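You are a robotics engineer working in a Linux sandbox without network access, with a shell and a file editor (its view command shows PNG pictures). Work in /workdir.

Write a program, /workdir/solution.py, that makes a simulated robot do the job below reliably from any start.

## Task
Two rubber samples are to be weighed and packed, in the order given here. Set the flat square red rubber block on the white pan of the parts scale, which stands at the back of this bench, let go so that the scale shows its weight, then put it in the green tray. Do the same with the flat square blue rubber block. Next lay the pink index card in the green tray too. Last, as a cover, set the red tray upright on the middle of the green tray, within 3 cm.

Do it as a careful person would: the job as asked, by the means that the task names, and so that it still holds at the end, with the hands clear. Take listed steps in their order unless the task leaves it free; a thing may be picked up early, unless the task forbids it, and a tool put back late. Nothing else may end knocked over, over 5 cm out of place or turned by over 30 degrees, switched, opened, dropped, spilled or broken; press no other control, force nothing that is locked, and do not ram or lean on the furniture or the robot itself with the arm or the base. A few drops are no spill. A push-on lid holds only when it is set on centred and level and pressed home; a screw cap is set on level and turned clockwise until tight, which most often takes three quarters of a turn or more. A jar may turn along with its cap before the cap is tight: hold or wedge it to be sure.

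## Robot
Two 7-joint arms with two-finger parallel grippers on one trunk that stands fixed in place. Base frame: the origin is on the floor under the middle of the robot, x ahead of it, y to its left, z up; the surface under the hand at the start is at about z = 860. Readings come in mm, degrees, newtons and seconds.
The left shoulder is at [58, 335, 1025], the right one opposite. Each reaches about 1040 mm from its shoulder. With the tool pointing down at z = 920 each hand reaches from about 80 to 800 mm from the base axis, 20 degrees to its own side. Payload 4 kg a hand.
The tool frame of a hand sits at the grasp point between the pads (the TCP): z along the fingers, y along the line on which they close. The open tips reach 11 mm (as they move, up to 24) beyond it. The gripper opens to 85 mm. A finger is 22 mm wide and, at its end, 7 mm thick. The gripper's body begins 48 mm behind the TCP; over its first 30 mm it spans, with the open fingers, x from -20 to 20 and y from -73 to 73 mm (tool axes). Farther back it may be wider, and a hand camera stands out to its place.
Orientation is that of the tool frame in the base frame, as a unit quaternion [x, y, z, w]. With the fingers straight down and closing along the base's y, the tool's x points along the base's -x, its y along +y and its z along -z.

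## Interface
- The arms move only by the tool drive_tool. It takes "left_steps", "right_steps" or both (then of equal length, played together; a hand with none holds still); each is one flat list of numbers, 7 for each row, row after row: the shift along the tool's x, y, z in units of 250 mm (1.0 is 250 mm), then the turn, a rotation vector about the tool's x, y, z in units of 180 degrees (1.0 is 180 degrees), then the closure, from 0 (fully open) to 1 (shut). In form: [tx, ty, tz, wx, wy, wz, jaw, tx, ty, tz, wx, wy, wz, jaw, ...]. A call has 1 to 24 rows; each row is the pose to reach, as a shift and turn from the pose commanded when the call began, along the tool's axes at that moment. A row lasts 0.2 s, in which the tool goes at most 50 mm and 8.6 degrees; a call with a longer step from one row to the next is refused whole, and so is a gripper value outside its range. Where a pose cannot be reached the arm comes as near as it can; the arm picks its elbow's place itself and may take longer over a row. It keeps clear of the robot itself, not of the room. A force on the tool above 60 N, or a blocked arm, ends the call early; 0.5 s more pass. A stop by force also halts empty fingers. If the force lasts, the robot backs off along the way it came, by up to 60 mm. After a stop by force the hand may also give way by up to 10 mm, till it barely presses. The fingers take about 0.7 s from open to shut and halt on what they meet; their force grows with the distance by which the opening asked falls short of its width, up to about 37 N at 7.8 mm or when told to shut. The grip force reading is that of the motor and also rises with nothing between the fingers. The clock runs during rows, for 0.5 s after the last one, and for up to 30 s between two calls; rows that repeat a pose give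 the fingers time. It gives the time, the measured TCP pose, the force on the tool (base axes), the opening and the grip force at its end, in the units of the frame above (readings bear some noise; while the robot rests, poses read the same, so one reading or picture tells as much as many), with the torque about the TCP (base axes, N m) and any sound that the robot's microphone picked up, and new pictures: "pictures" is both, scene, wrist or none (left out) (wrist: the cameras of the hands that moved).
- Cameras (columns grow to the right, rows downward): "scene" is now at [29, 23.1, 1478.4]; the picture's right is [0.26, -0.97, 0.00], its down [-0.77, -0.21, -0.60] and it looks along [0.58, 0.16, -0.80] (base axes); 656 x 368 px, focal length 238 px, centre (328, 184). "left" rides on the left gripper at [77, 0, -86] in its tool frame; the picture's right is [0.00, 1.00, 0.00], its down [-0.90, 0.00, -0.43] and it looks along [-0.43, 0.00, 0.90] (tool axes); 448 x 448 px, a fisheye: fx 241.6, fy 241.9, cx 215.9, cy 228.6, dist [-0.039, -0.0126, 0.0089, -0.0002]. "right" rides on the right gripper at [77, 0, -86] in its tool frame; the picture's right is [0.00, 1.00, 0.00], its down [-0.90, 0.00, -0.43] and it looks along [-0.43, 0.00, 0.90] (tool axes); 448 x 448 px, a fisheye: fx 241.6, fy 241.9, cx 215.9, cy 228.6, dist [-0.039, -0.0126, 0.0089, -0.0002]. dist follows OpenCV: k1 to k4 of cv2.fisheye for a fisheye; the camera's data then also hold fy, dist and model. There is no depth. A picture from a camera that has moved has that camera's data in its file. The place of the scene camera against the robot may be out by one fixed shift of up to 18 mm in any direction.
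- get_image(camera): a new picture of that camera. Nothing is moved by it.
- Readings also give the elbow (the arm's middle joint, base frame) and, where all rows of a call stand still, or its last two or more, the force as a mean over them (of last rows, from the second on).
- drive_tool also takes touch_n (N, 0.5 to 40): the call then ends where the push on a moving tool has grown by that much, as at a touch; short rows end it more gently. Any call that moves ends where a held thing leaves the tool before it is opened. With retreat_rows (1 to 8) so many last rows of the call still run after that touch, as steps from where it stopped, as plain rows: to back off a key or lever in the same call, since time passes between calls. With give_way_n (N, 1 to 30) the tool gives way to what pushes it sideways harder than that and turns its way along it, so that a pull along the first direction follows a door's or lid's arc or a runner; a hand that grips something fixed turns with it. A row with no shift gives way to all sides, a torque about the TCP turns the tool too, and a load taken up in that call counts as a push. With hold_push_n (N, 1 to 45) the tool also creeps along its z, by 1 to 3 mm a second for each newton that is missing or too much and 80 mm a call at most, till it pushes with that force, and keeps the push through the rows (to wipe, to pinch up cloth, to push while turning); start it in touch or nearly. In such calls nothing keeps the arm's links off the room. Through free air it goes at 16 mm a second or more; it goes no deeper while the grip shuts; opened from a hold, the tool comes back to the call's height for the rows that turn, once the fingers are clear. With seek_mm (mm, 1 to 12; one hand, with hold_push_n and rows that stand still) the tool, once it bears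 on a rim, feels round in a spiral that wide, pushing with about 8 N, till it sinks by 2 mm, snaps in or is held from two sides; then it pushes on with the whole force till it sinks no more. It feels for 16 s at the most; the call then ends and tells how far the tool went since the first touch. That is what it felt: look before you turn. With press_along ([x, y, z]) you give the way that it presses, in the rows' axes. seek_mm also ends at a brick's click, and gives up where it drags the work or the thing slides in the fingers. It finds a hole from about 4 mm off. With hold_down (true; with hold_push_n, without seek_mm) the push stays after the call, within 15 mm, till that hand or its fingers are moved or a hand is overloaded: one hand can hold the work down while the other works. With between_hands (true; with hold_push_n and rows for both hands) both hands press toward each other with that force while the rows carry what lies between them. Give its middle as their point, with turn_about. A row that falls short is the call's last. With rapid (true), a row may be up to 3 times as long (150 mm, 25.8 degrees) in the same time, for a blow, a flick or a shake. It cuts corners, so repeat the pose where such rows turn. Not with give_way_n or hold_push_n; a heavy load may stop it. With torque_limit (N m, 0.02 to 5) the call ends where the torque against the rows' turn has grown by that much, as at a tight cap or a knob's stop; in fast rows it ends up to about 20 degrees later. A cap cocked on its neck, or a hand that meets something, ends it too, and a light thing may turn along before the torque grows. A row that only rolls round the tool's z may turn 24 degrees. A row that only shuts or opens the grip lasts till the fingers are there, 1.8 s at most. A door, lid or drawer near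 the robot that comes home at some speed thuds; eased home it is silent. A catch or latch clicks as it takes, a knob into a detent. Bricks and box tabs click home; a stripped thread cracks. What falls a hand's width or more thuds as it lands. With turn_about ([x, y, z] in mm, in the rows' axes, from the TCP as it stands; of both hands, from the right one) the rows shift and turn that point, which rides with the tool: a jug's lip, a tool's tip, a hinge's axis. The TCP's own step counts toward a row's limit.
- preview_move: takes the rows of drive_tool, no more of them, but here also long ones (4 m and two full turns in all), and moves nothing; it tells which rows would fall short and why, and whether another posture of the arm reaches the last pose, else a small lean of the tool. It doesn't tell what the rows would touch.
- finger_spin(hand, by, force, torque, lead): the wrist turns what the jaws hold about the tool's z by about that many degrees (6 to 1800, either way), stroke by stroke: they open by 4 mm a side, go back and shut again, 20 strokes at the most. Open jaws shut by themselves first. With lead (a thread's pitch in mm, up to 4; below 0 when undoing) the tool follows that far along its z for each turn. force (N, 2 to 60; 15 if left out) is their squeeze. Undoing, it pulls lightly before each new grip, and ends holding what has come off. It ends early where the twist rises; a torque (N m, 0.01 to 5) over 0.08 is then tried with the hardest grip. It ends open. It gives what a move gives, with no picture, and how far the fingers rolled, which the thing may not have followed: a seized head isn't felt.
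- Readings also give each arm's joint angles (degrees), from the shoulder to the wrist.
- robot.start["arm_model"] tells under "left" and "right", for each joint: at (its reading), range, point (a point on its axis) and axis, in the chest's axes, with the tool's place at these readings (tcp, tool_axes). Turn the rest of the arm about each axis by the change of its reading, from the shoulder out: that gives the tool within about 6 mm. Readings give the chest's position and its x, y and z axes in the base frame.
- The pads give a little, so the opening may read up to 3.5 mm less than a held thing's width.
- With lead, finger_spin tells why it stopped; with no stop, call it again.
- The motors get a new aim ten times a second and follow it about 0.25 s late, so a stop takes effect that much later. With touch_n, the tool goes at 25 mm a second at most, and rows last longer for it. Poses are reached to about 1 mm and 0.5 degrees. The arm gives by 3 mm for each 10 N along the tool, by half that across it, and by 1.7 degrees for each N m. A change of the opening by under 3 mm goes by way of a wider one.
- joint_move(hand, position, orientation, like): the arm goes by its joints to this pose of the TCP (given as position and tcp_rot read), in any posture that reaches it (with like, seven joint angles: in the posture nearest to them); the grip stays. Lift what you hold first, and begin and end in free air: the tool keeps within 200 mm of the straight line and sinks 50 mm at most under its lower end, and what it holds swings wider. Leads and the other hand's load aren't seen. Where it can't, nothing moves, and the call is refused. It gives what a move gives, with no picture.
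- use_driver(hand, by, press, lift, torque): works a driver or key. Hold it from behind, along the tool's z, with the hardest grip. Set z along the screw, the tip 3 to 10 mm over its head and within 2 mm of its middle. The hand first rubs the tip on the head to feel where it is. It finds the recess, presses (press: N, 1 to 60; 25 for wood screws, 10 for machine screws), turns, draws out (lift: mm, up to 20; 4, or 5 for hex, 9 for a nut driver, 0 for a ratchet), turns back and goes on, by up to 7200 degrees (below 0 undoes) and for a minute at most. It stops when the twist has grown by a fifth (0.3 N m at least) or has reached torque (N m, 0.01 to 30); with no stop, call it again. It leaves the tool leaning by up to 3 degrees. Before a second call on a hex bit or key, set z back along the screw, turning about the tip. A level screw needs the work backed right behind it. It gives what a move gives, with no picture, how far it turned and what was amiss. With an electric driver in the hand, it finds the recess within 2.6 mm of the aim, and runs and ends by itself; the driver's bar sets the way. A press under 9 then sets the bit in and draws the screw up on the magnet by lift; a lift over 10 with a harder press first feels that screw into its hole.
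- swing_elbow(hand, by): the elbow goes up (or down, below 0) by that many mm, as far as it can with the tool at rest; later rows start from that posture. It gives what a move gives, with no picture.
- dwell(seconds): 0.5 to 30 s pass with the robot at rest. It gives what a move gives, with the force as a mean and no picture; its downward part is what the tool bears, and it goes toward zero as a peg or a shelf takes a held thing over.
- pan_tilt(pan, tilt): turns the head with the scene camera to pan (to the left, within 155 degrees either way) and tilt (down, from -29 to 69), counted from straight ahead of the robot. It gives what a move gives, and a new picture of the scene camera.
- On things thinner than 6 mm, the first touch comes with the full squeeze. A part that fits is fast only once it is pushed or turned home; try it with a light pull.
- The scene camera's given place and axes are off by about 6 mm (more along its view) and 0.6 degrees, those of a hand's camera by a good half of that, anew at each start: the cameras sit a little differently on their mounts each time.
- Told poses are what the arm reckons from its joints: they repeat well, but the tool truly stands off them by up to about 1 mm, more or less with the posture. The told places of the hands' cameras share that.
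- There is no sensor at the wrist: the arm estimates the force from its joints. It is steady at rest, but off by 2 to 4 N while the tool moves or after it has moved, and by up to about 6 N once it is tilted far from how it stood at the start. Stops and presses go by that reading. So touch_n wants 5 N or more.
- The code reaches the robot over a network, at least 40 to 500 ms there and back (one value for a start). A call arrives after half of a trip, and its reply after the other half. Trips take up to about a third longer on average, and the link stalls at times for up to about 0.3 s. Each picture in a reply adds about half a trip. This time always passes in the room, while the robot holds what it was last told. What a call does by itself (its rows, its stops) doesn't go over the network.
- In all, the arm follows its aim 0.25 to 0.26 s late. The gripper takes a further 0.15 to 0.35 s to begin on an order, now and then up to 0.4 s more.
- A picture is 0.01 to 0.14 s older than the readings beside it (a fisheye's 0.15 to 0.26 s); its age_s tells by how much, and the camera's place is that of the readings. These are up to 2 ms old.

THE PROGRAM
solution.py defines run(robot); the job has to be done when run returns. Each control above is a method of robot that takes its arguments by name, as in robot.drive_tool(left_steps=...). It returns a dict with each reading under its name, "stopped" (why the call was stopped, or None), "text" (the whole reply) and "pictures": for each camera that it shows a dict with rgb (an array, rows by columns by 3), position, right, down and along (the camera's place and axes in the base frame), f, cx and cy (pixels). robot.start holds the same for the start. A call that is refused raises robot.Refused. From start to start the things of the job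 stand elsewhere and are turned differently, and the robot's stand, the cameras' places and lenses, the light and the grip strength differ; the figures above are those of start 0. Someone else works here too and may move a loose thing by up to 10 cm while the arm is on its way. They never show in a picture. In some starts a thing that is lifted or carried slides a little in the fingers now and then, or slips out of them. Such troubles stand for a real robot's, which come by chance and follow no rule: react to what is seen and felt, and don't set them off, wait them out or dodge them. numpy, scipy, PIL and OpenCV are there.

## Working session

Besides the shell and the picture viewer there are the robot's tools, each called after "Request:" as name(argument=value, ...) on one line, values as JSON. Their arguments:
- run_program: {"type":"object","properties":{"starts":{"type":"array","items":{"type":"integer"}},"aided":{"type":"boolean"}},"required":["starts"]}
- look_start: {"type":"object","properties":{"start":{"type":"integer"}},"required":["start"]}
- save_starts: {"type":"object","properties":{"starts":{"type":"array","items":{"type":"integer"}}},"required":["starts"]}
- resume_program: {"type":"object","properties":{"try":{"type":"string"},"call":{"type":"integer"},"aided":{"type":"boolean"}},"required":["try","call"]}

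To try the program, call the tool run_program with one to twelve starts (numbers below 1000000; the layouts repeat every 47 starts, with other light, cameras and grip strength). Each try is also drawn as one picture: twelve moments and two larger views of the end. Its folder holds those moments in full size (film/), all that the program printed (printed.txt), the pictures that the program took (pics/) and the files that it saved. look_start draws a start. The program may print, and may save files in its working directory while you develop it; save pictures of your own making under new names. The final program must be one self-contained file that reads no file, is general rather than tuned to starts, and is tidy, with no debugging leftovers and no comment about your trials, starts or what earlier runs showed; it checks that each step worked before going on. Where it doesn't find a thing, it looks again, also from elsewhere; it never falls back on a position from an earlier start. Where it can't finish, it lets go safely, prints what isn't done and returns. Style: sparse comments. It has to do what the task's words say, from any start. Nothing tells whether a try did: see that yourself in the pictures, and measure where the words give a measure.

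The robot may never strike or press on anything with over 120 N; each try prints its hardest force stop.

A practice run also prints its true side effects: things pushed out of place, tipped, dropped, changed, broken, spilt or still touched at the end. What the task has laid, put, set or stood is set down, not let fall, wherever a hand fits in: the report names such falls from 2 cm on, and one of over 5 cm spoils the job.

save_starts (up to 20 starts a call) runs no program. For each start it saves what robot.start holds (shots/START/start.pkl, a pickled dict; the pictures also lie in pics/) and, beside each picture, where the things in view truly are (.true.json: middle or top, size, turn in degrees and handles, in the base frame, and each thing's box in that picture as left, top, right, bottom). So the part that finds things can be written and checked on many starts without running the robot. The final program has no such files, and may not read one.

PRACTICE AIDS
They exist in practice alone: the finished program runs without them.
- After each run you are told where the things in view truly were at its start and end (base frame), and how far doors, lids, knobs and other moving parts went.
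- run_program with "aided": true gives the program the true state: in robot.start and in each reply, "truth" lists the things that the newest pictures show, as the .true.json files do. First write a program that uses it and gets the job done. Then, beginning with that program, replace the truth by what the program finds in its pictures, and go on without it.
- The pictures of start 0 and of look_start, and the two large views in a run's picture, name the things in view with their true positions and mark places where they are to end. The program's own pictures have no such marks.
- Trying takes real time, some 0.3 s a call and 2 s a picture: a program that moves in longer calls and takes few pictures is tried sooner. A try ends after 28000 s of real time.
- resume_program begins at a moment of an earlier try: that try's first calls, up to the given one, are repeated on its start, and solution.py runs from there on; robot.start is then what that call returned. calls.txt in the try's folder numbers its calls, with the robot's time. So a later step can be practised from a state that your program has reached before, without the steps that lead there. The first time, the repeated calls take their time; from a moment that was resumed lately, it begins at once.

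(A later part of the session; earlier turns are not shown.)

```bash
cd /workdir && ./build.sh dev && cat dev/exp_chaos.py >> solution.py && python3 -m py_compile solution.py && cat dev/debug.py
```

```text
# ======== development logging
import pickle as _pk, time as _tm
_LAST = {}; _MOVED = lambda t: _LOG[-1]['poses'][t.name] is not t.pose; _LOG = []; _ROUTES = []; _J = [None]
def _f(T): return '(%.1f,%.1f,%.1f y%.1f t%.1f)' % (*T[:3,3], yaw_of(T), tilt_of(T))
import builtins as _b
_OUT = open('dev.txt', 'w'); _JOINTS = open('joints.txt', 'w')
def _say(*a): _b.print('%6.1f #%d' % (_J[0].arm.reply['time'], _N[0]), *a, file=_OUT, flush=True)
def print(*a):
    _say('***', *a)
    if not a[0].startswith('Done'): _b.print(*a)
_N = [0]; _TRUTH = [None]
class _R:
    def __init__(s, r): s.r = r; s.start = r.start; s.Refused = r.Refused
    def __getattr__(s, n):
        def call(**k):
            out = getattr(s.r, n)(**k); _N[0] += 1
            if out.get('truth') and out.get('pictures'): _TRUTH[0] = out['truth']
            if n == 'preview_move' and 'fall short' in out['text']: _say('preview', out['text'][:200])
            if n in ('drive_tool', 'joint_move', 'swing_elbow'): _b.print(_N[0], n, out['left_position'], out['left_joint angles'], out['left_elbow'], file=_JOINTS, flush=True)
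            if n == 'drive_tool':
                extra = [l for l in out['text'].split('\n') if any(w in l for w in ('sound', 'heard', 'thud', 'short'))]
                if out['stopped'] or extra: _say('   stop', str(out['stopped'])[:110], out['left_position'], out['left_contact_force'], out['left_opening'], extra)
            return out
        return call
def _true(thing, T):
    name = {'red block':'rubber sample','blue block':'rubber sample','green tray':'green parts tray','red tray':'red parts tray'}.get(thing.name, thing.name)
    c = [t for t in _TRUTH[0] or [] if t['name'] == name]
    if not c: return ''
    m = apply(T, thing.middle); t = min(c, key=lambda t: norm(np.array(t['centre']) - m))
    return 'err %s yaw %.1f truetilt %s' % ((m - t['centre']).round(1), wrap(yaw_of(T) - t['yaw'], thing.period), t['tilt'])
def _wrap(cls, name, after):
    f = getattr(cls, name)
    def g(self, *a, **k):
        t0 = _tm.process_time(); r = f(self, *a, **k); after(self, r, _tm.process_time() - t0, *a, **k); return r
    setattr(cls, name, g)
_pic = Arm.picture
def _picture(self):
    p = _pic(self); j = _J[0]
    _LOG.append(dict(n=_N[0], picture=p, tool=self.pose, opening=self.opening, correction=j.hand_correction, truth=_TRUTH[0], held=j.held and j.held.name, grip=j.grip, poses={t.name: t.pose for t in j.world.things}, pan=j.world.pan))
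    return p
Arm.picture = _picture
_wrap(Job, 'survey', lambda s, r, dt: (_say('survey cpu %.1f' % dt, s.hand_correction.round(2), s.head_correction.round(1), 'pan', s.world.pan is not None and _f(s.world.pan), 'edge', s.world.clutter.left_edge), [_say('  ', t.name, t.pose is not None and _f(t.pose)) for t in s.world.things]))
_wrap(Job, 'track', lambda s, r, dt, v, t, *a, **k: _say('track', t.name, r, _f(t.pose), _true(t, t.pose)))
_wrap(Job, 'find', lambda s, r, dt, t, *a, **k: _say('FOUND', t.name, _f(t.pose), 'up %.2f' % t.pose[2, 2], _true(t, t.pose)))
_wrap(Job, 'measure_hold', lambda s, r, dt, v: s.held and _say('hold', s.held.name, _f(s.arm.pose @ s.grip), _true(s.held, s.arm.pose @ s.grip), 'open', s.arm.opening))
_wrap(Job, 'choose_grasp', lambda s, g, dt, t, *a: _say('no grasp') if not g[0] else _say('grasp', t.name, _f(t.pose @ g[0].before), 'open', g[0].opening, 'detour' * g[1], 'flush' * g[0].flush, 'cost %.1f cpu %.1f' % (g[0].cost, dt)))
_wrap(World, 'ranked_grasps', lambda s, r, dt, *a: _say('   ranked', len(r), sorted(round(c, 1) for c, _ in r)[:3]))
_wrap(Job, 'examine', lambda s, r, dt, t, spot: _say('examine', t.name, spot.round(), 'score %.2f' % r[0], r[1] is not None and _f(r[1])))
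_wrap(Job, 'resight', lambda s, r, dt, t, *a: r and _say('resight', t.name, _f(t.pose), _true(t, t.pose)) if r and _LAST.get(t.name) is not t.pose and not _LAST.__setitem__(t.name, t.pose) and not t.views and _MOVED(t) else None)
_wrap(Job, 'choose_placement', lambda s, T, dt, *a: _say('placement', _f(T), 'thing', _f(T @ s.grip), 'cpu %.1f' % dt))
_wrap(Job, 'lower', lambda s, r, dt, *a, **k: _say('lower ends %.1f' % r, s.arm.reply['left_contact_force'], s.arm.reply['left_joint angles']))
_wrap(World, 'route', lambda s, r, dt, a, b, body, load, low: load is not None and (_say('route', a[:4].round(), r[len(r)//2, :3].round(), b[:4].round(), 'top %.0f cpu %.1f' % (r[:,2].max(), dt)), _ROUTES.append((len(_LOG), r, load))))
_wrap(Job, 'nudge', lambda s, r, dt, t: _say('*** nudge', t.name, r, 'cpu %.1f' % dt))
_wrap(World, 'roomier_place', lambda s, r, dt, t: _say('roomier', _f(t.pose), r is not None and _f(r @ t.pose)))
for _n in ('confirm_weighed', 'confirm_packed', 'confirm_covered'): _wrap(Job, _n, lambda s, r, dt, t, n=_n: r and _say('*** Done', n, t.name))
def run(robot):
    _J[0] = job = Job(_R(robot))
    try: job.run()
    finally: _pk.dump(_LOG, open('log.pkl', 'wb')); _pk.dump(_ROUTES, open('routes.pkl', 'wb'))
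```

Request:
run_program(starts=[955], aided=true)

```text
start 955: the program ran to its end; ended at 744 s after 391 calls; force stops 0; side effects: none; picture: runs/034_start955/film.png
truly, at the start (base frame, mm): rubber sample middle [863.0, 181.0, 868.0], turned 135.0 degrees; parts scale pan top [485.0, -255.0, 898.0], turned -180.0 degrees; green parts tray middle [717.0, 75.0, 877.0], turned 69.0 degrees; rubber sample middle [373.0, 114.0, 868.0], turned 91.0 degrees; index card middle [362.0, 221.0, 861.0], turned -97.0 degrees; red parts tray middle [418.0, -42.0, 877.0], turned 24.0 degrees; parts scale power switch middle [358.0, -188.0, 927.0], turned to 44.0 degrees (shut 0.0, open 44.0); parts scale tare button middle [305.0, -189.0, 917.0], slid to -0.0 (shut 0.0, open 3.0); parts scale hold button middle [252.0, -189.0, 917.0], slid to -0.0 (shut 0.0, open 3.0); rubber stamp middle [240.0, 100.0, 899.0], turned -180.0 degrees; nose cone middle [240.0, -84.0, 897.0], turned 177.0 degrees; parts scale load cell middle [485.0, -255.0, 895.0], slid to 0.0 (shut -1.0, open 4.0); parts scale cord middle [296.0, -414.0, 874.0]; servo tester pulse dial middle [693.0, -186.0, 921.0], turned to 0.0 degrees (shut 0.0, open 100.0); parts scale plug middle [285.0, -496.0, 960.0], turned 180.0 degrees
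truly, at the end (base frame, mm): parts scale pan top [485.0, -255.0, 898.0], turned -180.0 degrees; green parts tray middle [717.0, 75.0, 877.0], turned 69.0 degrees; red parts tray middle [718.0, 74.0, 912.0], turned 69.0 degrees; servo middle [760.0, -94.0, 878.0], turned 175.0 degrees; servo tester pulse dial middle [693.0, -186.0, 921.0], turned to 0.0 degrees (shut 0.0, open 100.0); parts scale plug middle [285.0, -496.0, 960.0], turned 180.0 degrees; servo tester power switch middle [773.0, -179.0, 920.0], turned to -0.0 degrees (shut 0.0, open 44.0); servo middle [840.0, -94.0, 878.0], turned -173.0 degrees; servo tester middle [770.0, -230.0, 920.0], turned 180.0 degrees; servo middle [920.0, -94.0, 878.0], turned -178.0 degrees; servo tester pointer middle [855.0, -266.0, 918.0], turned to 0.0 degrees (shut -50.0, open 50.0); parts scale cord middle [296.0, -414.0, 874.0]; parts scale load cell middle [485.0, -255.0, 895.0], slid to -0.0 (shut -1.0, open 4.0); hardness tester zero button middle [972.0, -178.0, 877.0], slid to -0.0 (shut 0.0, open 3.0); hardness tester ram middle [1015.0, -215.0, 1015.0], slid to 0.0 (shut 0.0, open 46.0); parts scale power switch middle [358.0, -188.0, 927.0], turned to 44.0 degrees (shut 0.0, open 44.0)
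truly, parts that move: parts scale power switch turns from 0 (shut) to 44 (open) degrees: 44 at the start, 44 to 44 on the way, 44 at the end; parts scale tare button slides from 0 (shut) to 3 (open) mm: -0 at the start, -0 to -0 on the way, -0 at the end; parts scale hold button slides from 0 (shut) to 3 (open) mm: -0 at the start, -0 to -0 on the way, -0 at the end; parts scale load cell slides from -1 (shut) to 4 (open) mm: 0 at the start, 0 to 0.3 on the way, -0 at the end; servo tester pulse dial turns from 0 (shut) to 100 (open) degrees: 0 at the start, 0 to 0 on the way, 0 at the end; servo tester power switch turns from 0 (shut) to 44 (open) degrees: -0 at the start, -0 to -0 on the way, -0 at the end; hardness tester zero button slides from 0 (shut) to 3 (open) mm: -0 at the start, -0 to -0 on the way, -0 at the end; hardness tester ram slides from 0 (shut) to 46 (open) mm: 0 at the start, 0 to 0 on the way, 0 at the end
Setback: the green tray is no longer where it was.
Setback: the red block slipped out of the fingers.
Setback: the red block slipped out of the fingers.
Setback: the blue block slipped out of the fingers.
Setback: the blue block slipped out of the fingers.
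Setback: the red tray slipped out of the fingers.
Setback: the red tray slipped out of the fingers.
```

Request:
run_program(starts=[969,972,974,978,979,980], aided=true)

```text
start 969: the program ran to its end; ended at 1058 s after 554 calls; force stops 0; side effects: none; picture: runs/035_start969/film.png
truly, at the start (base frame, mm): rubber sample middle [870.0, 168.0, 868.0], turned -47.0 degrees; parts scale pan top [485.0, -255.0, 898.0], turned 180.0 degrees; green parts tray middle [565.0, 191.0, 877.0], turned -2.0 degrees; rubber sample middle [332.0, 242.0, 868.0], turned -166.0 degrees; index card middle [450.0, 293.0, 861.0], turned 180.0 degrees; red parts tray middle [462.0, -72.0, 877.0], turned -101.0 degrees; parts scale power switch middle [358.0, -188.0, 927.0], turned to 44.0 degrees (shut 0.0, open 44.0); parts scale tare button middle [305.0, -189.0, 917.0], slid to -0.0 (shut 0.0, open 3.0); parts scale hold button middle [252.0, -189.0, 917.0], slid to -0.0 (shut 0.0, open 3.0); rubber stamp middle [240.0, 100.0, 899.0], turned 180.0 degrees; nose cone middle [240.0, 33.0, 897.0], turned 177.0 degrees; parts scale load cell middle [485.0, -255.0, 895.0], slid to 0.0 (shut -1.0, open 4.0); servo tester pulse dial middle [693.0, -186.0, 921.0], turned to 0.0 degrees (shut 0.0, open 100.0); parts scale cord middle [295.0, -414.0, 874.0]
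truly, at the end (base frame, mm): parts scale pan top [485.0, -255.0, 898.0], turned 180.0 degrees; green parts tray middle [565.0, 190.0, 877.0], turned -1.0 degrees; red parts tray middle [566.0, 191.0, 912.0], turned 179.0 degrees; parts scale plug middle [285.0, -496.0, 960.0], turned 180.0 degrees; servo middle [760.0, 23.0, 878.0], turned 175.0 degrees; parts scale cord middle [295.0, -414.0, 874.0]; rubber stamp middle [240.0, 100.0, 899.0], turned 180.0 degrees; servo middle [840.0, 23.0, 878.0], turned -173.0 degrees; nose cone middle [240.0, 33.0, 897.0], turned 177.0 degrees
truly, parts that move: parts scale power switch turns from 0 (shut) to 44 (open) degrees: 44 at the start, 44 to 44 on the way, 44 at the end; parts scale tare button slides from 0 (shut) to 3 (open) mm: -0 at the start, -0 to -0 on the way, -0 at the end; parts scale hold button slides from 0 (shut) to 3 (open) mm: -0 at the start, -0 to -0 on the way, -0 at the end; parts scale load cell slides from -1 (shut) to 4 (open) mm: 0 at the start, 0 to 0.2 on the way, -0 at the end; servo tester pulse dial turns from 0 (shut) to 100 (open) degrees: 0 at the start, 0 to 0 on the way, 0 at the end; servo tester power switch turns from 0 (shut) to 44 (open) degrees: -0 at the start, -0 to -0 on the way, -0 at the end; hardness tester zero button slides from 0 (shut) to 3 (open) mm: -0 at the start, -0 to -0 on the way, -0 at the end; hardness tester ram slides from 0 (shut) to 46 (open) mm: 0 at the start, 0 to 0 on the way, 0 at the end
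Setback: the red block slipped out of the fingers.
Setback: the red block slipped out of the fingers.
Setback: the blue block slipped out of the fingers.
Setback: the blue block slipped out of the fingers.
Setback: the index card slipped out of the fingers.
Setback: the index card slipped out of the fingers.
Setback: the red tray slipped out of the fingers.

start 972: the program ran to its end; ended at 490 s after 284 calls; force stops 0; side effects: none; picture: runs/035_start972/film.png
truly, at the start (base frame, mm): rubber sample middle [735.0, 129.0, 868.0], turned 121.0 degrees; parts scale pan top [485.0, -255.0, 898.0], turned 180.0 degrees; green parts tray middle [588.0, 179.0, 877.0], turned 108.0 degrees; rubber sample middle [321.0, 250.0, 868.0], turned -92.0 degrees; index card middle [420.0, 264.0, 861.0], turned 32.0 degrees; red parts tray middle [389.0, 99.0, 877.0], turned 56.0 degrees; parts scale power switch middle [358.0, -188.0, 927.0], turned to 44.0 degrees (shut 0.0, open 44.0); parts scale tare button middle [305.0, -189.0, 917.0], slid to -0.0 (shut 0.0, open 3.0); parts scale hold button middle [252.0, -189.0, 917.0], slid to -0.0 (shut 0.0, open 3.0); nose cone middle [240.0, 17.0, 897.0], turned 177.0 degrees; parts scale load cell middle [485.0, -255.0, 895.0], slid to 0.0 (shut -1.0, open 4.0); rubber stamp middle [240.0, 100.0, 899.0], turned 180.0 degrees; servo tester pulse dial middle [693.0, -186.0, 921.0], turned to 0.0 degrees (shut 0.0, open 100.0); servo middle [760.0, 7.0, 878.0], turned 175.0 degrees; parts scale cord middle [295.0, -414.0, 874.0]; parts scale plug middle [285.0, -496.0, 960.0], turned 180.0 degrees
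truly, at the end (base frame, mm): parts scale pan top [485.0, -255.0, 898.0], turned 180.0 degrees; green parts tray middle [588.0, 179.0, 877.0], turned 108.0 degrees; red parts tray middle [592.0, 179.0, 912.0], turned 109.0 degrees; parts scale plug middle [285.0, -496.0, 960.0], turned 180.0 degrees; parts scale cord middle [295.0, -414.0, 874.0]; servo middle [760.0, 7.0, 878.0], turned 175.0 degrees; rubber stamp middle [240.0, 100.0, 899.0], turned 180.0 degrees; servo middle [840.0, 7.0, 878.0], turned -173.0 degrees; nose cone middle [240.0, 17.0, 897.0], turned 177.0 degrees
truly, parts that move: parts scale power switch turns from 0 (shut) to 44 (open) degrees: 44 at the start, 44 to 44 on the way, 44 at the end; parts scale tare button slides from 0 (shut) to 3 (open) mm: -0 at the start, -0 to -0 on the way, -0 at the end; parts scale hold button slides from 0 (shut) to 3 (open) mm: -0 at the start, -0 to -0 on the way, -0 at the end; parts scale load cell slides from -1 (shut) to 4 (open) mm: 0 at the start, 0 to 0.2 on the way, -0 at the end; servo tester pulse dial turns from 0 (shut) to 100 (open) degrees: 0 at the start, 0 to 0 on the way, 0 at the end; servo tester power switch turns from 0 (shut) to 44 (open) degrees: -0 at the start, -0 to -0 on the way, -0 at the end; hardness tester zero button slides from 0 (shut) to 3 (open) mm: -0 at the start, -0 to -0 on the way, -0 at the end; hardness tester ram slides from 0 (shut) to 46 (open) mm: 0 at the start, 0 to 0 on the way, 0 at the end
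Setback: the red block slipped out of the fingers.
Setback: the blue block slipped out of the fingers.
Setback: the blue block slipped out of the fingers.
Setback: the red tray slipped out of the fingers.

start 974: the program ran to its end; ended at 941 s after 481 calls; force stops 0; side effects: none; picture: runs/035_start974/film.png
truly, at the start (base frame, mm): rubber sample middle [894.0, 101.0, 868.0], turned 124.0 degrees; parts scale pan top [485.0, -255.0, 898.0], turned 180.0 degrees; green parts tray middle [587.0, 95.0, 877.0], turned 37.0 degrees; rubber sample middle [245.0, 297.0, 868.0], turned -71.0 degrees; index card middle [372.0, 205.0, 861.0], turned -115.0 degrees; red parts tray middle [378.0, -33.0, 877.0], turned 179.0 degrees; parts scale power switch middle [358.0, -188.0, 927.0], turned to 44.0 degrees (shut 0.0, open 44.0); parts scale tare button middle [305.0, -189.0, 917.0], slid to -0.0 (shut 0.0, open 3.0); parts scale load cell middle [485.0, -255.0, 895.0], slid to 0.0 (shut -1.0, open 4.0); parts scale hold button middle [252.0, -189.0, 917.0], slid to -0.0 (shut 0.0, open 3.0); servo tester pulse dial middle [693.0, -186.0, 921.0], turned to 0.0 degrees (shut 0.0, open 100.0); rubber stamp middle [240.0, 100.0, 899.0], turned 180.0 degrees; nose cone middle [240.0, 10.0, 897.0], turned 177.0 degrees; parts scale cord middle [295.0, -414.0, 874.0]; servo tester power switch middle [773.0, -180.0, 920.0], turned to -0.0 degrees (shut 0.0, open 44.0); servo tester middle [770.0, -230.0, 920.0], turned 180.0 degrees
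truly, at the end (base frame, mm): parts scale pan top [485.0, -255.0, 898.0], turned 180.0 degrees; green parts tray middle [588.0, 96.0, 877.0], turned 37.0 degrees; red parts tray middle [587.0, 96.0, 912.0], turned -143.0 degrees; parts scale plug middle [285.0, -496.0, 960.0], turned 180.0 degrees; servo middle [760.0, 0.0, 878.0], turned 175.0 degrees; parts scale cord middle [295.0, -414.0, 874.0]; rubber stamp middle [240.0, 100.0, 899.0], turned 180.0 degrees; servo middle [840.0, 0.0, 878.0], turned -173.0 degrees; nose cone middle [240.0, 10.0, 897.0], turned 177.0 degrees; servo tester pulse dial middle [693.0, -186.0, 921.0], turned to 0.0 degrees (shut 0.0, open 100.0); servo tester power switch middle [773.0, -180.0, 920.0], turned to -0.0 degrees (shut 0.0, open 44.0); parts scale load cell middle [485.0, -255.0, 895.0], slid to -0.0 (shut -1.0, open 4.0); parts scale tare button middle [305.0, -189.0, 917.0], slid to -0.0 (shut 0.0, open 3.0); servo middle [920.0, 0.0, 878.0], turned -178.0 degrees
truly, parts that move: parts scale power switch turns from 0 (shut) to 44 (open) degrees: 44 at the start, 44 to 44 on the way, 44 at the end; parts scale tare button slides from 0 (shut) to 3 (open) mm: -0 at the start, -0 to -0 on the way, -0 at the end; parts scale load cell slides from -1 (shut) to 4 (open) mm: 0 at the start, 0 to 0.2 on the way, -0 at the end; parts scale hold button slides from 0 (shut) to 3 (open) mm: -0 at the start, -0 to -0 on the way, -0 at the end; servo tester pulse dial turns from 0 (shut) to 100 (open) degrees: 0 at the start, 0 to 0 on the way, 0 at the end; servo tester power switch turns from 0 (shut) to 44 (open) degrees: -0 at the start, -0 to -0 on the way, -0 at the end; hardness tester zero button slides from 0 (shut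) to 3 (open) mm: -0 at the start, -0 to -0 on the way, -0 at the end; hardness tester ram slides from 0 (shut) to 46 (open) mm: 0 at the start, 0 to 0 on the way, 0 at the end
Setback: the red block slipped out of the fingers.
Setback: the red block slipped out of the fingers.
Setback: the blue block slipped out of the fingers.
Setback: the blue block slipped out of the fingers.
Setback: the blue block slipped out of the fingers.
Setback: the index card slipped out of the fingers.
Setback: the index card slipped out of the fingers.
Setback: the red tray slipped out of the fingers.
Setback: the red tray slipped out of the fingers.

start 978: the program ran to its end; ended at 793 s after 393 calls; force stops 0; side effects: none; picture: runs/035_start978/film.png
truly, at the start (base frame, mm): rubber sample middle [870.0, 82.0, 868.0], turned 80.0 degrees; parts scale pan top [535.0, -255.0, 898.0], turned 180.0 degrees; green parts tray middle [725.0, 164.0, 877.0], turned 113.0 degrees; rubber sample middle [241.0, 205.0, 868.0], turned 160.0 degrees; index card middle [430.0, 202.0, 861.0], turned 122.0 degrees; red parts tray middle [474.0, 10.0, 877.0], turned -64.0 degrees; parts scale power switch middle [408.0, -188.0, 927.0], turned to 44.0 degrees (shut 0.0, open 44.0); parts scale tare button middle [355.0, -189.0, 917.0], slid to -0.0 (shut 0.0, open 3.0); parts scale hold button middle [302.0, -189.0, 917.0], slid to -0.0 (shut 0.0, open 3.0); nose cone middle [290.0, 17.0, 897.0], turned 177.0 degrees; rubber stamp middle [290.0, 100.0, 899.0], turned 180.0 degrees; parts scale load cell middle [535.0, -255.0, 895.0], slid to 0.0 (shut -1.0, open 4.0); parts scale cord middle [345.0, -414.0, 874.0]; parts scale plug middle [335.0, -496.0, 960.0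], turned 180.0 degrees
truly, at the end (base frame, mm): parts scale pan top [535.0, -255.0, 898.0], turned 180.0 degrees; green parts tray middle [725.0, 164.0, 877.0], turned 113.0 degrees; red parts tray middle [724.0, 163.0, 912.0], turned -67.0 degrees; parts scale plug middle [335.0, -496.0, 960.0], turned 180.0 degrees; servo middle [810.0, 7.0, 878.0], turned 175.0 degrees; servo middle [890.0, 7.0, 878.0], turned -173.0 degrees; parts scale cord middle [345.0, -414.0, 874.0]; servo tester pulse dial middle [743.0, -186.0, 921.0], turned to 0.0 degrees (shut 0.0, open 100.0); servo middle [970.0, 7.0, 878.0], turned -178.0 degrees; rubber stamp middle [290.0, 100.0, 899.0], turned 180.0 degrees; servo tester middle [820.0, -230.0, 920.0], turned 180.0 degrees; nose cone middle [290.0, 17.0, 897.0], turned 177.0 degrees
truly, parts that move: parts scale power switch turns from 0 (shut) to 44 (open) degrees: 44 at the start, 44 to 44 on the way, 44 at the end; parts scale tare button slides from 0 (shut) to 3 (open) mm: -0 at the start, -0 to -0 on the way, -0 at the end; parts scale hold button slides from 0 (shut) to 3 (open) mm: -0 at the start, -0 to -0 on the way, -0 at the end; parts scale load cell slides from -1 (shut) to 4 (open) mm: 0 at the start, 0 to 0.2 on the way, -0 at the end; servo tester pulse dial turns from 0 (shut) to 100 (open) degrees: 0 at the start, 0 to 0 on the way, 0 at the end; servo tester power switch turns from 0 (shut) to 44 (open) degrees: -0 at the start, -0 to -0 on the way, -0 at the end; hardness tester zero button slides from 0 (shut) to 3 (open) mm: -0 at the start, -0 to -0 on the way, -0 at the end; servo tester pointer turns from -50 (shut) to 50 (open) degrees: 0 at the start, 0 to 0 on the way, 0 at the end
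Setback: the red block slipped out of the fingers.
Setback: the red block slipped out of the fingers.
Setback: the blue block slipped out of the fingers.
Setback: the blue block slipped out of the fingers.
Setback: the red tray slipped out of the fingers.
Setback: the red tray slipped out of the fingers.

start 979: the program ran to its end; ended at 1075 s after 556 calls; force stops 0; side effects: none; picture: runs/035_start979/film.png
truly, at the start (base frame, mm): rubber sample middle [877.0, 176.0, 868.0], turned -132.0 degrees; parts scale pan top [535.0, -205.0, 898.0], turned 180.0 degrees; green parts tray middle [646.0, 112.0, 877.0], turned 83.0 degrees; rubber sample middle [329.0, 225.0, 868.0], turned -147.0 degrees; index card middle [514.0, 294.0, 861.0], turned -123.0 degrees; red parts tray middle [464.0, 86.0, 877.0], turned 60.0 degrees; parts scale power switch middle [408.0, -138.0, 927.0], turned to 44.0 degrees (shut 0.0, open 44.0); parts scale tare button middle [355.0, -139.0, 917.0], slid to -0.0 (shut 0.0, open 3.0); parts scale hold button middle [302.0, -139.0, 917.0], slid to -0.0 (shut 0.0, open 3.0); parts scale load cell middle [535.0, -205.0, 895.0], slid to 0.0 (shut -1.0, open 4.0); rubber stamp middle [290.0, 150.0, 899.0], turned 180.0 degrees; nose cone middle [258.0, 10.0, 897.0], turned 177.0 degrees; parts scale cord middle [345.0, -364.0, 874.0]; servo tester pulse dial middle [743.0, -136.0, 921.0], turned to 0.0 degrees (shut 0.0, open 100.0); parts scale plug middle [335.0, -446.0, 960.0], turned 180.0 degrees; servo tester middle [820.0, -180.0, 920.0], turned 180.0 degrees
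truly, at the end (base frame, mm): parts scale pan top [535.0, -205.0, 898.0], turned 180.0 degrees; green parts tray middle [646.0, 112.0, 877.0], turned 83.0 degrees; red parts tray middle [647.0, 112.0, 912.0], turned 83.0 degrees; parts scale plug middle [335.0, -446.0, 960.0], turned 180.0 degrees; servo middle [778.0, 0.0, 878.0], turned 175.0 degrees; servo middle [858.0, 0.0, 878.0], turned -173.0 degrees; servo tester pulse dial middle [743.0, -136.0, 921.0], turned to 0.0 degrees (shut 0.0, open 100.0); parts scale cord middle [345.0, -364.0, 874.0]; servo middle [938.0, 0.0, 878.0], turned -178.0 degrees; rubber stamp middle [290.0, 150.0, 899.0], turned 180.0 degrees; parts scale power switch middle [408.0, -138.0, 927.0], turned to 44.0 degrees (shut 0.0, open 44.0); servo tester middle [820.0, -180.0, 920.0], turned 180.0 degrees; parts scale load cell middle [535.0, -205.0, 895.0], slid to -0.0 (shut -1.0, open 4.0)
truly, parts that move: parts scale power switch turns from 0 (shut) to 44 (open) degrees: 44 at the start, 44 to 44 on the way, 44 at the end; parts scale tare button slides from 0 (shut) to 3 (open) mm: -0 at the start, -0 to -0 on the way, -0 at the end; parts scale hold button slides from 0 (shut) to 3 (open) mm: -0 at the start, -0 to -0 on the way, -0 at the end; parts scale load cell slides from -1 (shut) to 4 (open) mm: 0 at the start, 0 to 0.2 on the way, -0 at the end; servo tester pulse dial turns from 0 (shut) to 100 (open) degrees: 0 at the start, 0 to 0 on the way, 0 at the end; servo tester power switch turns from 0 (shut) to 44 (open) degrees: -0 at the start, -0 to -0 on the way, -0 at the end; servo tester pointer turns from -50 (shut) to 50 (open) degrees: 0 at the start, 0 to 0 on the way, 0 at the end; hardness tester zero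 button slides from 0 (shut) to 3 (open) mm: -0 at the start, -0 to -0 on the way, -0 at the end
Setback: the red block slipped out of the fingers.
Setback: the red block slipped out of the fingers.
Setback: the blue block slipped out of the fingers.
Setback: no grasp on the blue block is in reach.
Setback: the blue block slipped out of the fingers.
Setback: the index card slipped out of the fingers.
Setback: the index card slipped out of the fingers.
Setback: the red tray slipped out of the fingers.

start 980: the program ran to its end; ended at 1079 s after 502 calls; force stops 0; side effects: none; picture: runs/035_start980/film.png
truly, at the start (base frame, mm): rubber sample middle [771.0, 97.0, 868.0], turned -10.0 degrees; parts scale pan top [485.0, -255.0, 898.0], turned 180.0 degrees; green parts tray middle [617.0, 58.0, 877.0], turned 37.0 degrees; rubber sample middle [218.0, 298.0, 868.0], turned -86.0 degrees; index card middle [518.0, 233.0, 861.0], turned -67.0 degrees; red parts tray middle [377.0, 16.0, 877.0], turned 88.0 degrees; parts scale power switch middle [358.0, -188.0, 927.0], turned to 44.0 degrees (shut 0.0, open 44.0); parts scale tare button middle [305.0, -189.0, 917.0], slid to -0.0 (shut 0.0, open 3.0); parts scale hold button middle [252.0, -189.0, 917.0], slid to -0.0 (shut 0.0, open 3.0); nose cone middle [240.0, -82.0, 897.0], turned 177.0 degrees; parts scale load cell middle [485.0, -255.0, 895.0], slid to 0.0 (shut -1.0, open 4.0); rubber stamp middle [240.0, 100.0, 899.0], turned 180.0 degrees; parts scale cord middle [295.0, -414.0, 874.0]; parts scale plug middle [285.0, -496.0, 960.0], turned 180.0 degrees; servo tester pulse dial middle [693.0, -186.0, 921.0], turned to 0.0 degrees (shut 0.0, open 100.0)
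truly, at the end (base frame, mm): parts scale pan top [485.0, -255.0, 898.0], turned 180.0 degrees; green parts tray middle [617.0, 58.0, 877.0], turned 37.0 degrees; red parts tray middle [617.0, 57.0, 912.0], turned 36.0 degrees; parts scale plug middle [285.0, -496.0, 960.0], turned 180.0 degrees; servo middle [760.0, -92.0, 878.0], turned 175.0 degrees; servo tester pulse dial middle [693.0, -186.0, 921.0], turned to 0.0 degrees (shut 0.0, open 100.0); parts scale cord middle [295.0, -414.0, 874.0]; servo tester power switch middle [773.0, -180.0, 920.0], turned to -0.0 degrees (shut 0.0, open 44.0); servo middle [840.0, -92.0, 878.0], turned -173.0 degrees; rubber stamp middle [240.0, 100.0, 899.0], turned 180.0 degrees; parts scale load cell middle [485.0, -255.0, 895.0], slid to -0.0 (shut -1.0, open 4.0); servo tester middle [770.0, -230.0, 920.0], turned 180.0 degrees; nose cone middle [240.0, -82.0, 897.0], turned 177.0 degrees; parts scale tare button middle [305.0, -189.0, 917.0], slid to -0.0 (shut 0.0, open 3.0); servo middle [920.0, -92.0, 878.0], turned -178.0 degrees
truly, parts that move: parts scale power switch turns from 0 (shut) to 44 (open) degrees: 44 at the start, 44 to 44 on the way, 44 at the end; parts scale tare button slides from 0 (shut) to 3 (open) mm: -0 at the start, -0 to -0 on the way, -0 at the end; parts scale hold button slides from 0 (shut) to 3 (open) mm: -0 at the start, -0 to -0 on the way, -0 at the end; parts scale load cell slides from -1 (shut) to 4 (open) mm: 0 at the start, 0 to 0.3 on the way, -0 at the end; servo tester pulse dial turns from 0 (shut) to 100 (open) degrees: 0 at the start, 0 to 0 on the way, 0 at the end; servo tester power switch turns from 0 (shut) to 44 (open) degrees: -0 at the start, -0 to -0 on the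 way, -0 at the end; hardness tester zero button slides from 0 (shut) to 3 (open) mm: -0 at the start, -0 to -0 on the way, -0 at the end; hardness tester ram slides from 0 (shut) to 46 (open) mm: 0 at the start, 0 to 0 on the way, 0 at the end
Setback: the red block slipped out of the fingers.
Setback: the blue block slipped out of the fingers.
Setback: the blue block slipped out of the fingers.
Setback: the index card slipped out of the fingers.
Setback: the index card slipped out of the fingers.
Setback: the index card slipped out of the fingers.
Setback: the red tray slipped out of the fingers.
Setback: the red tray slipped out of the fingers.
```

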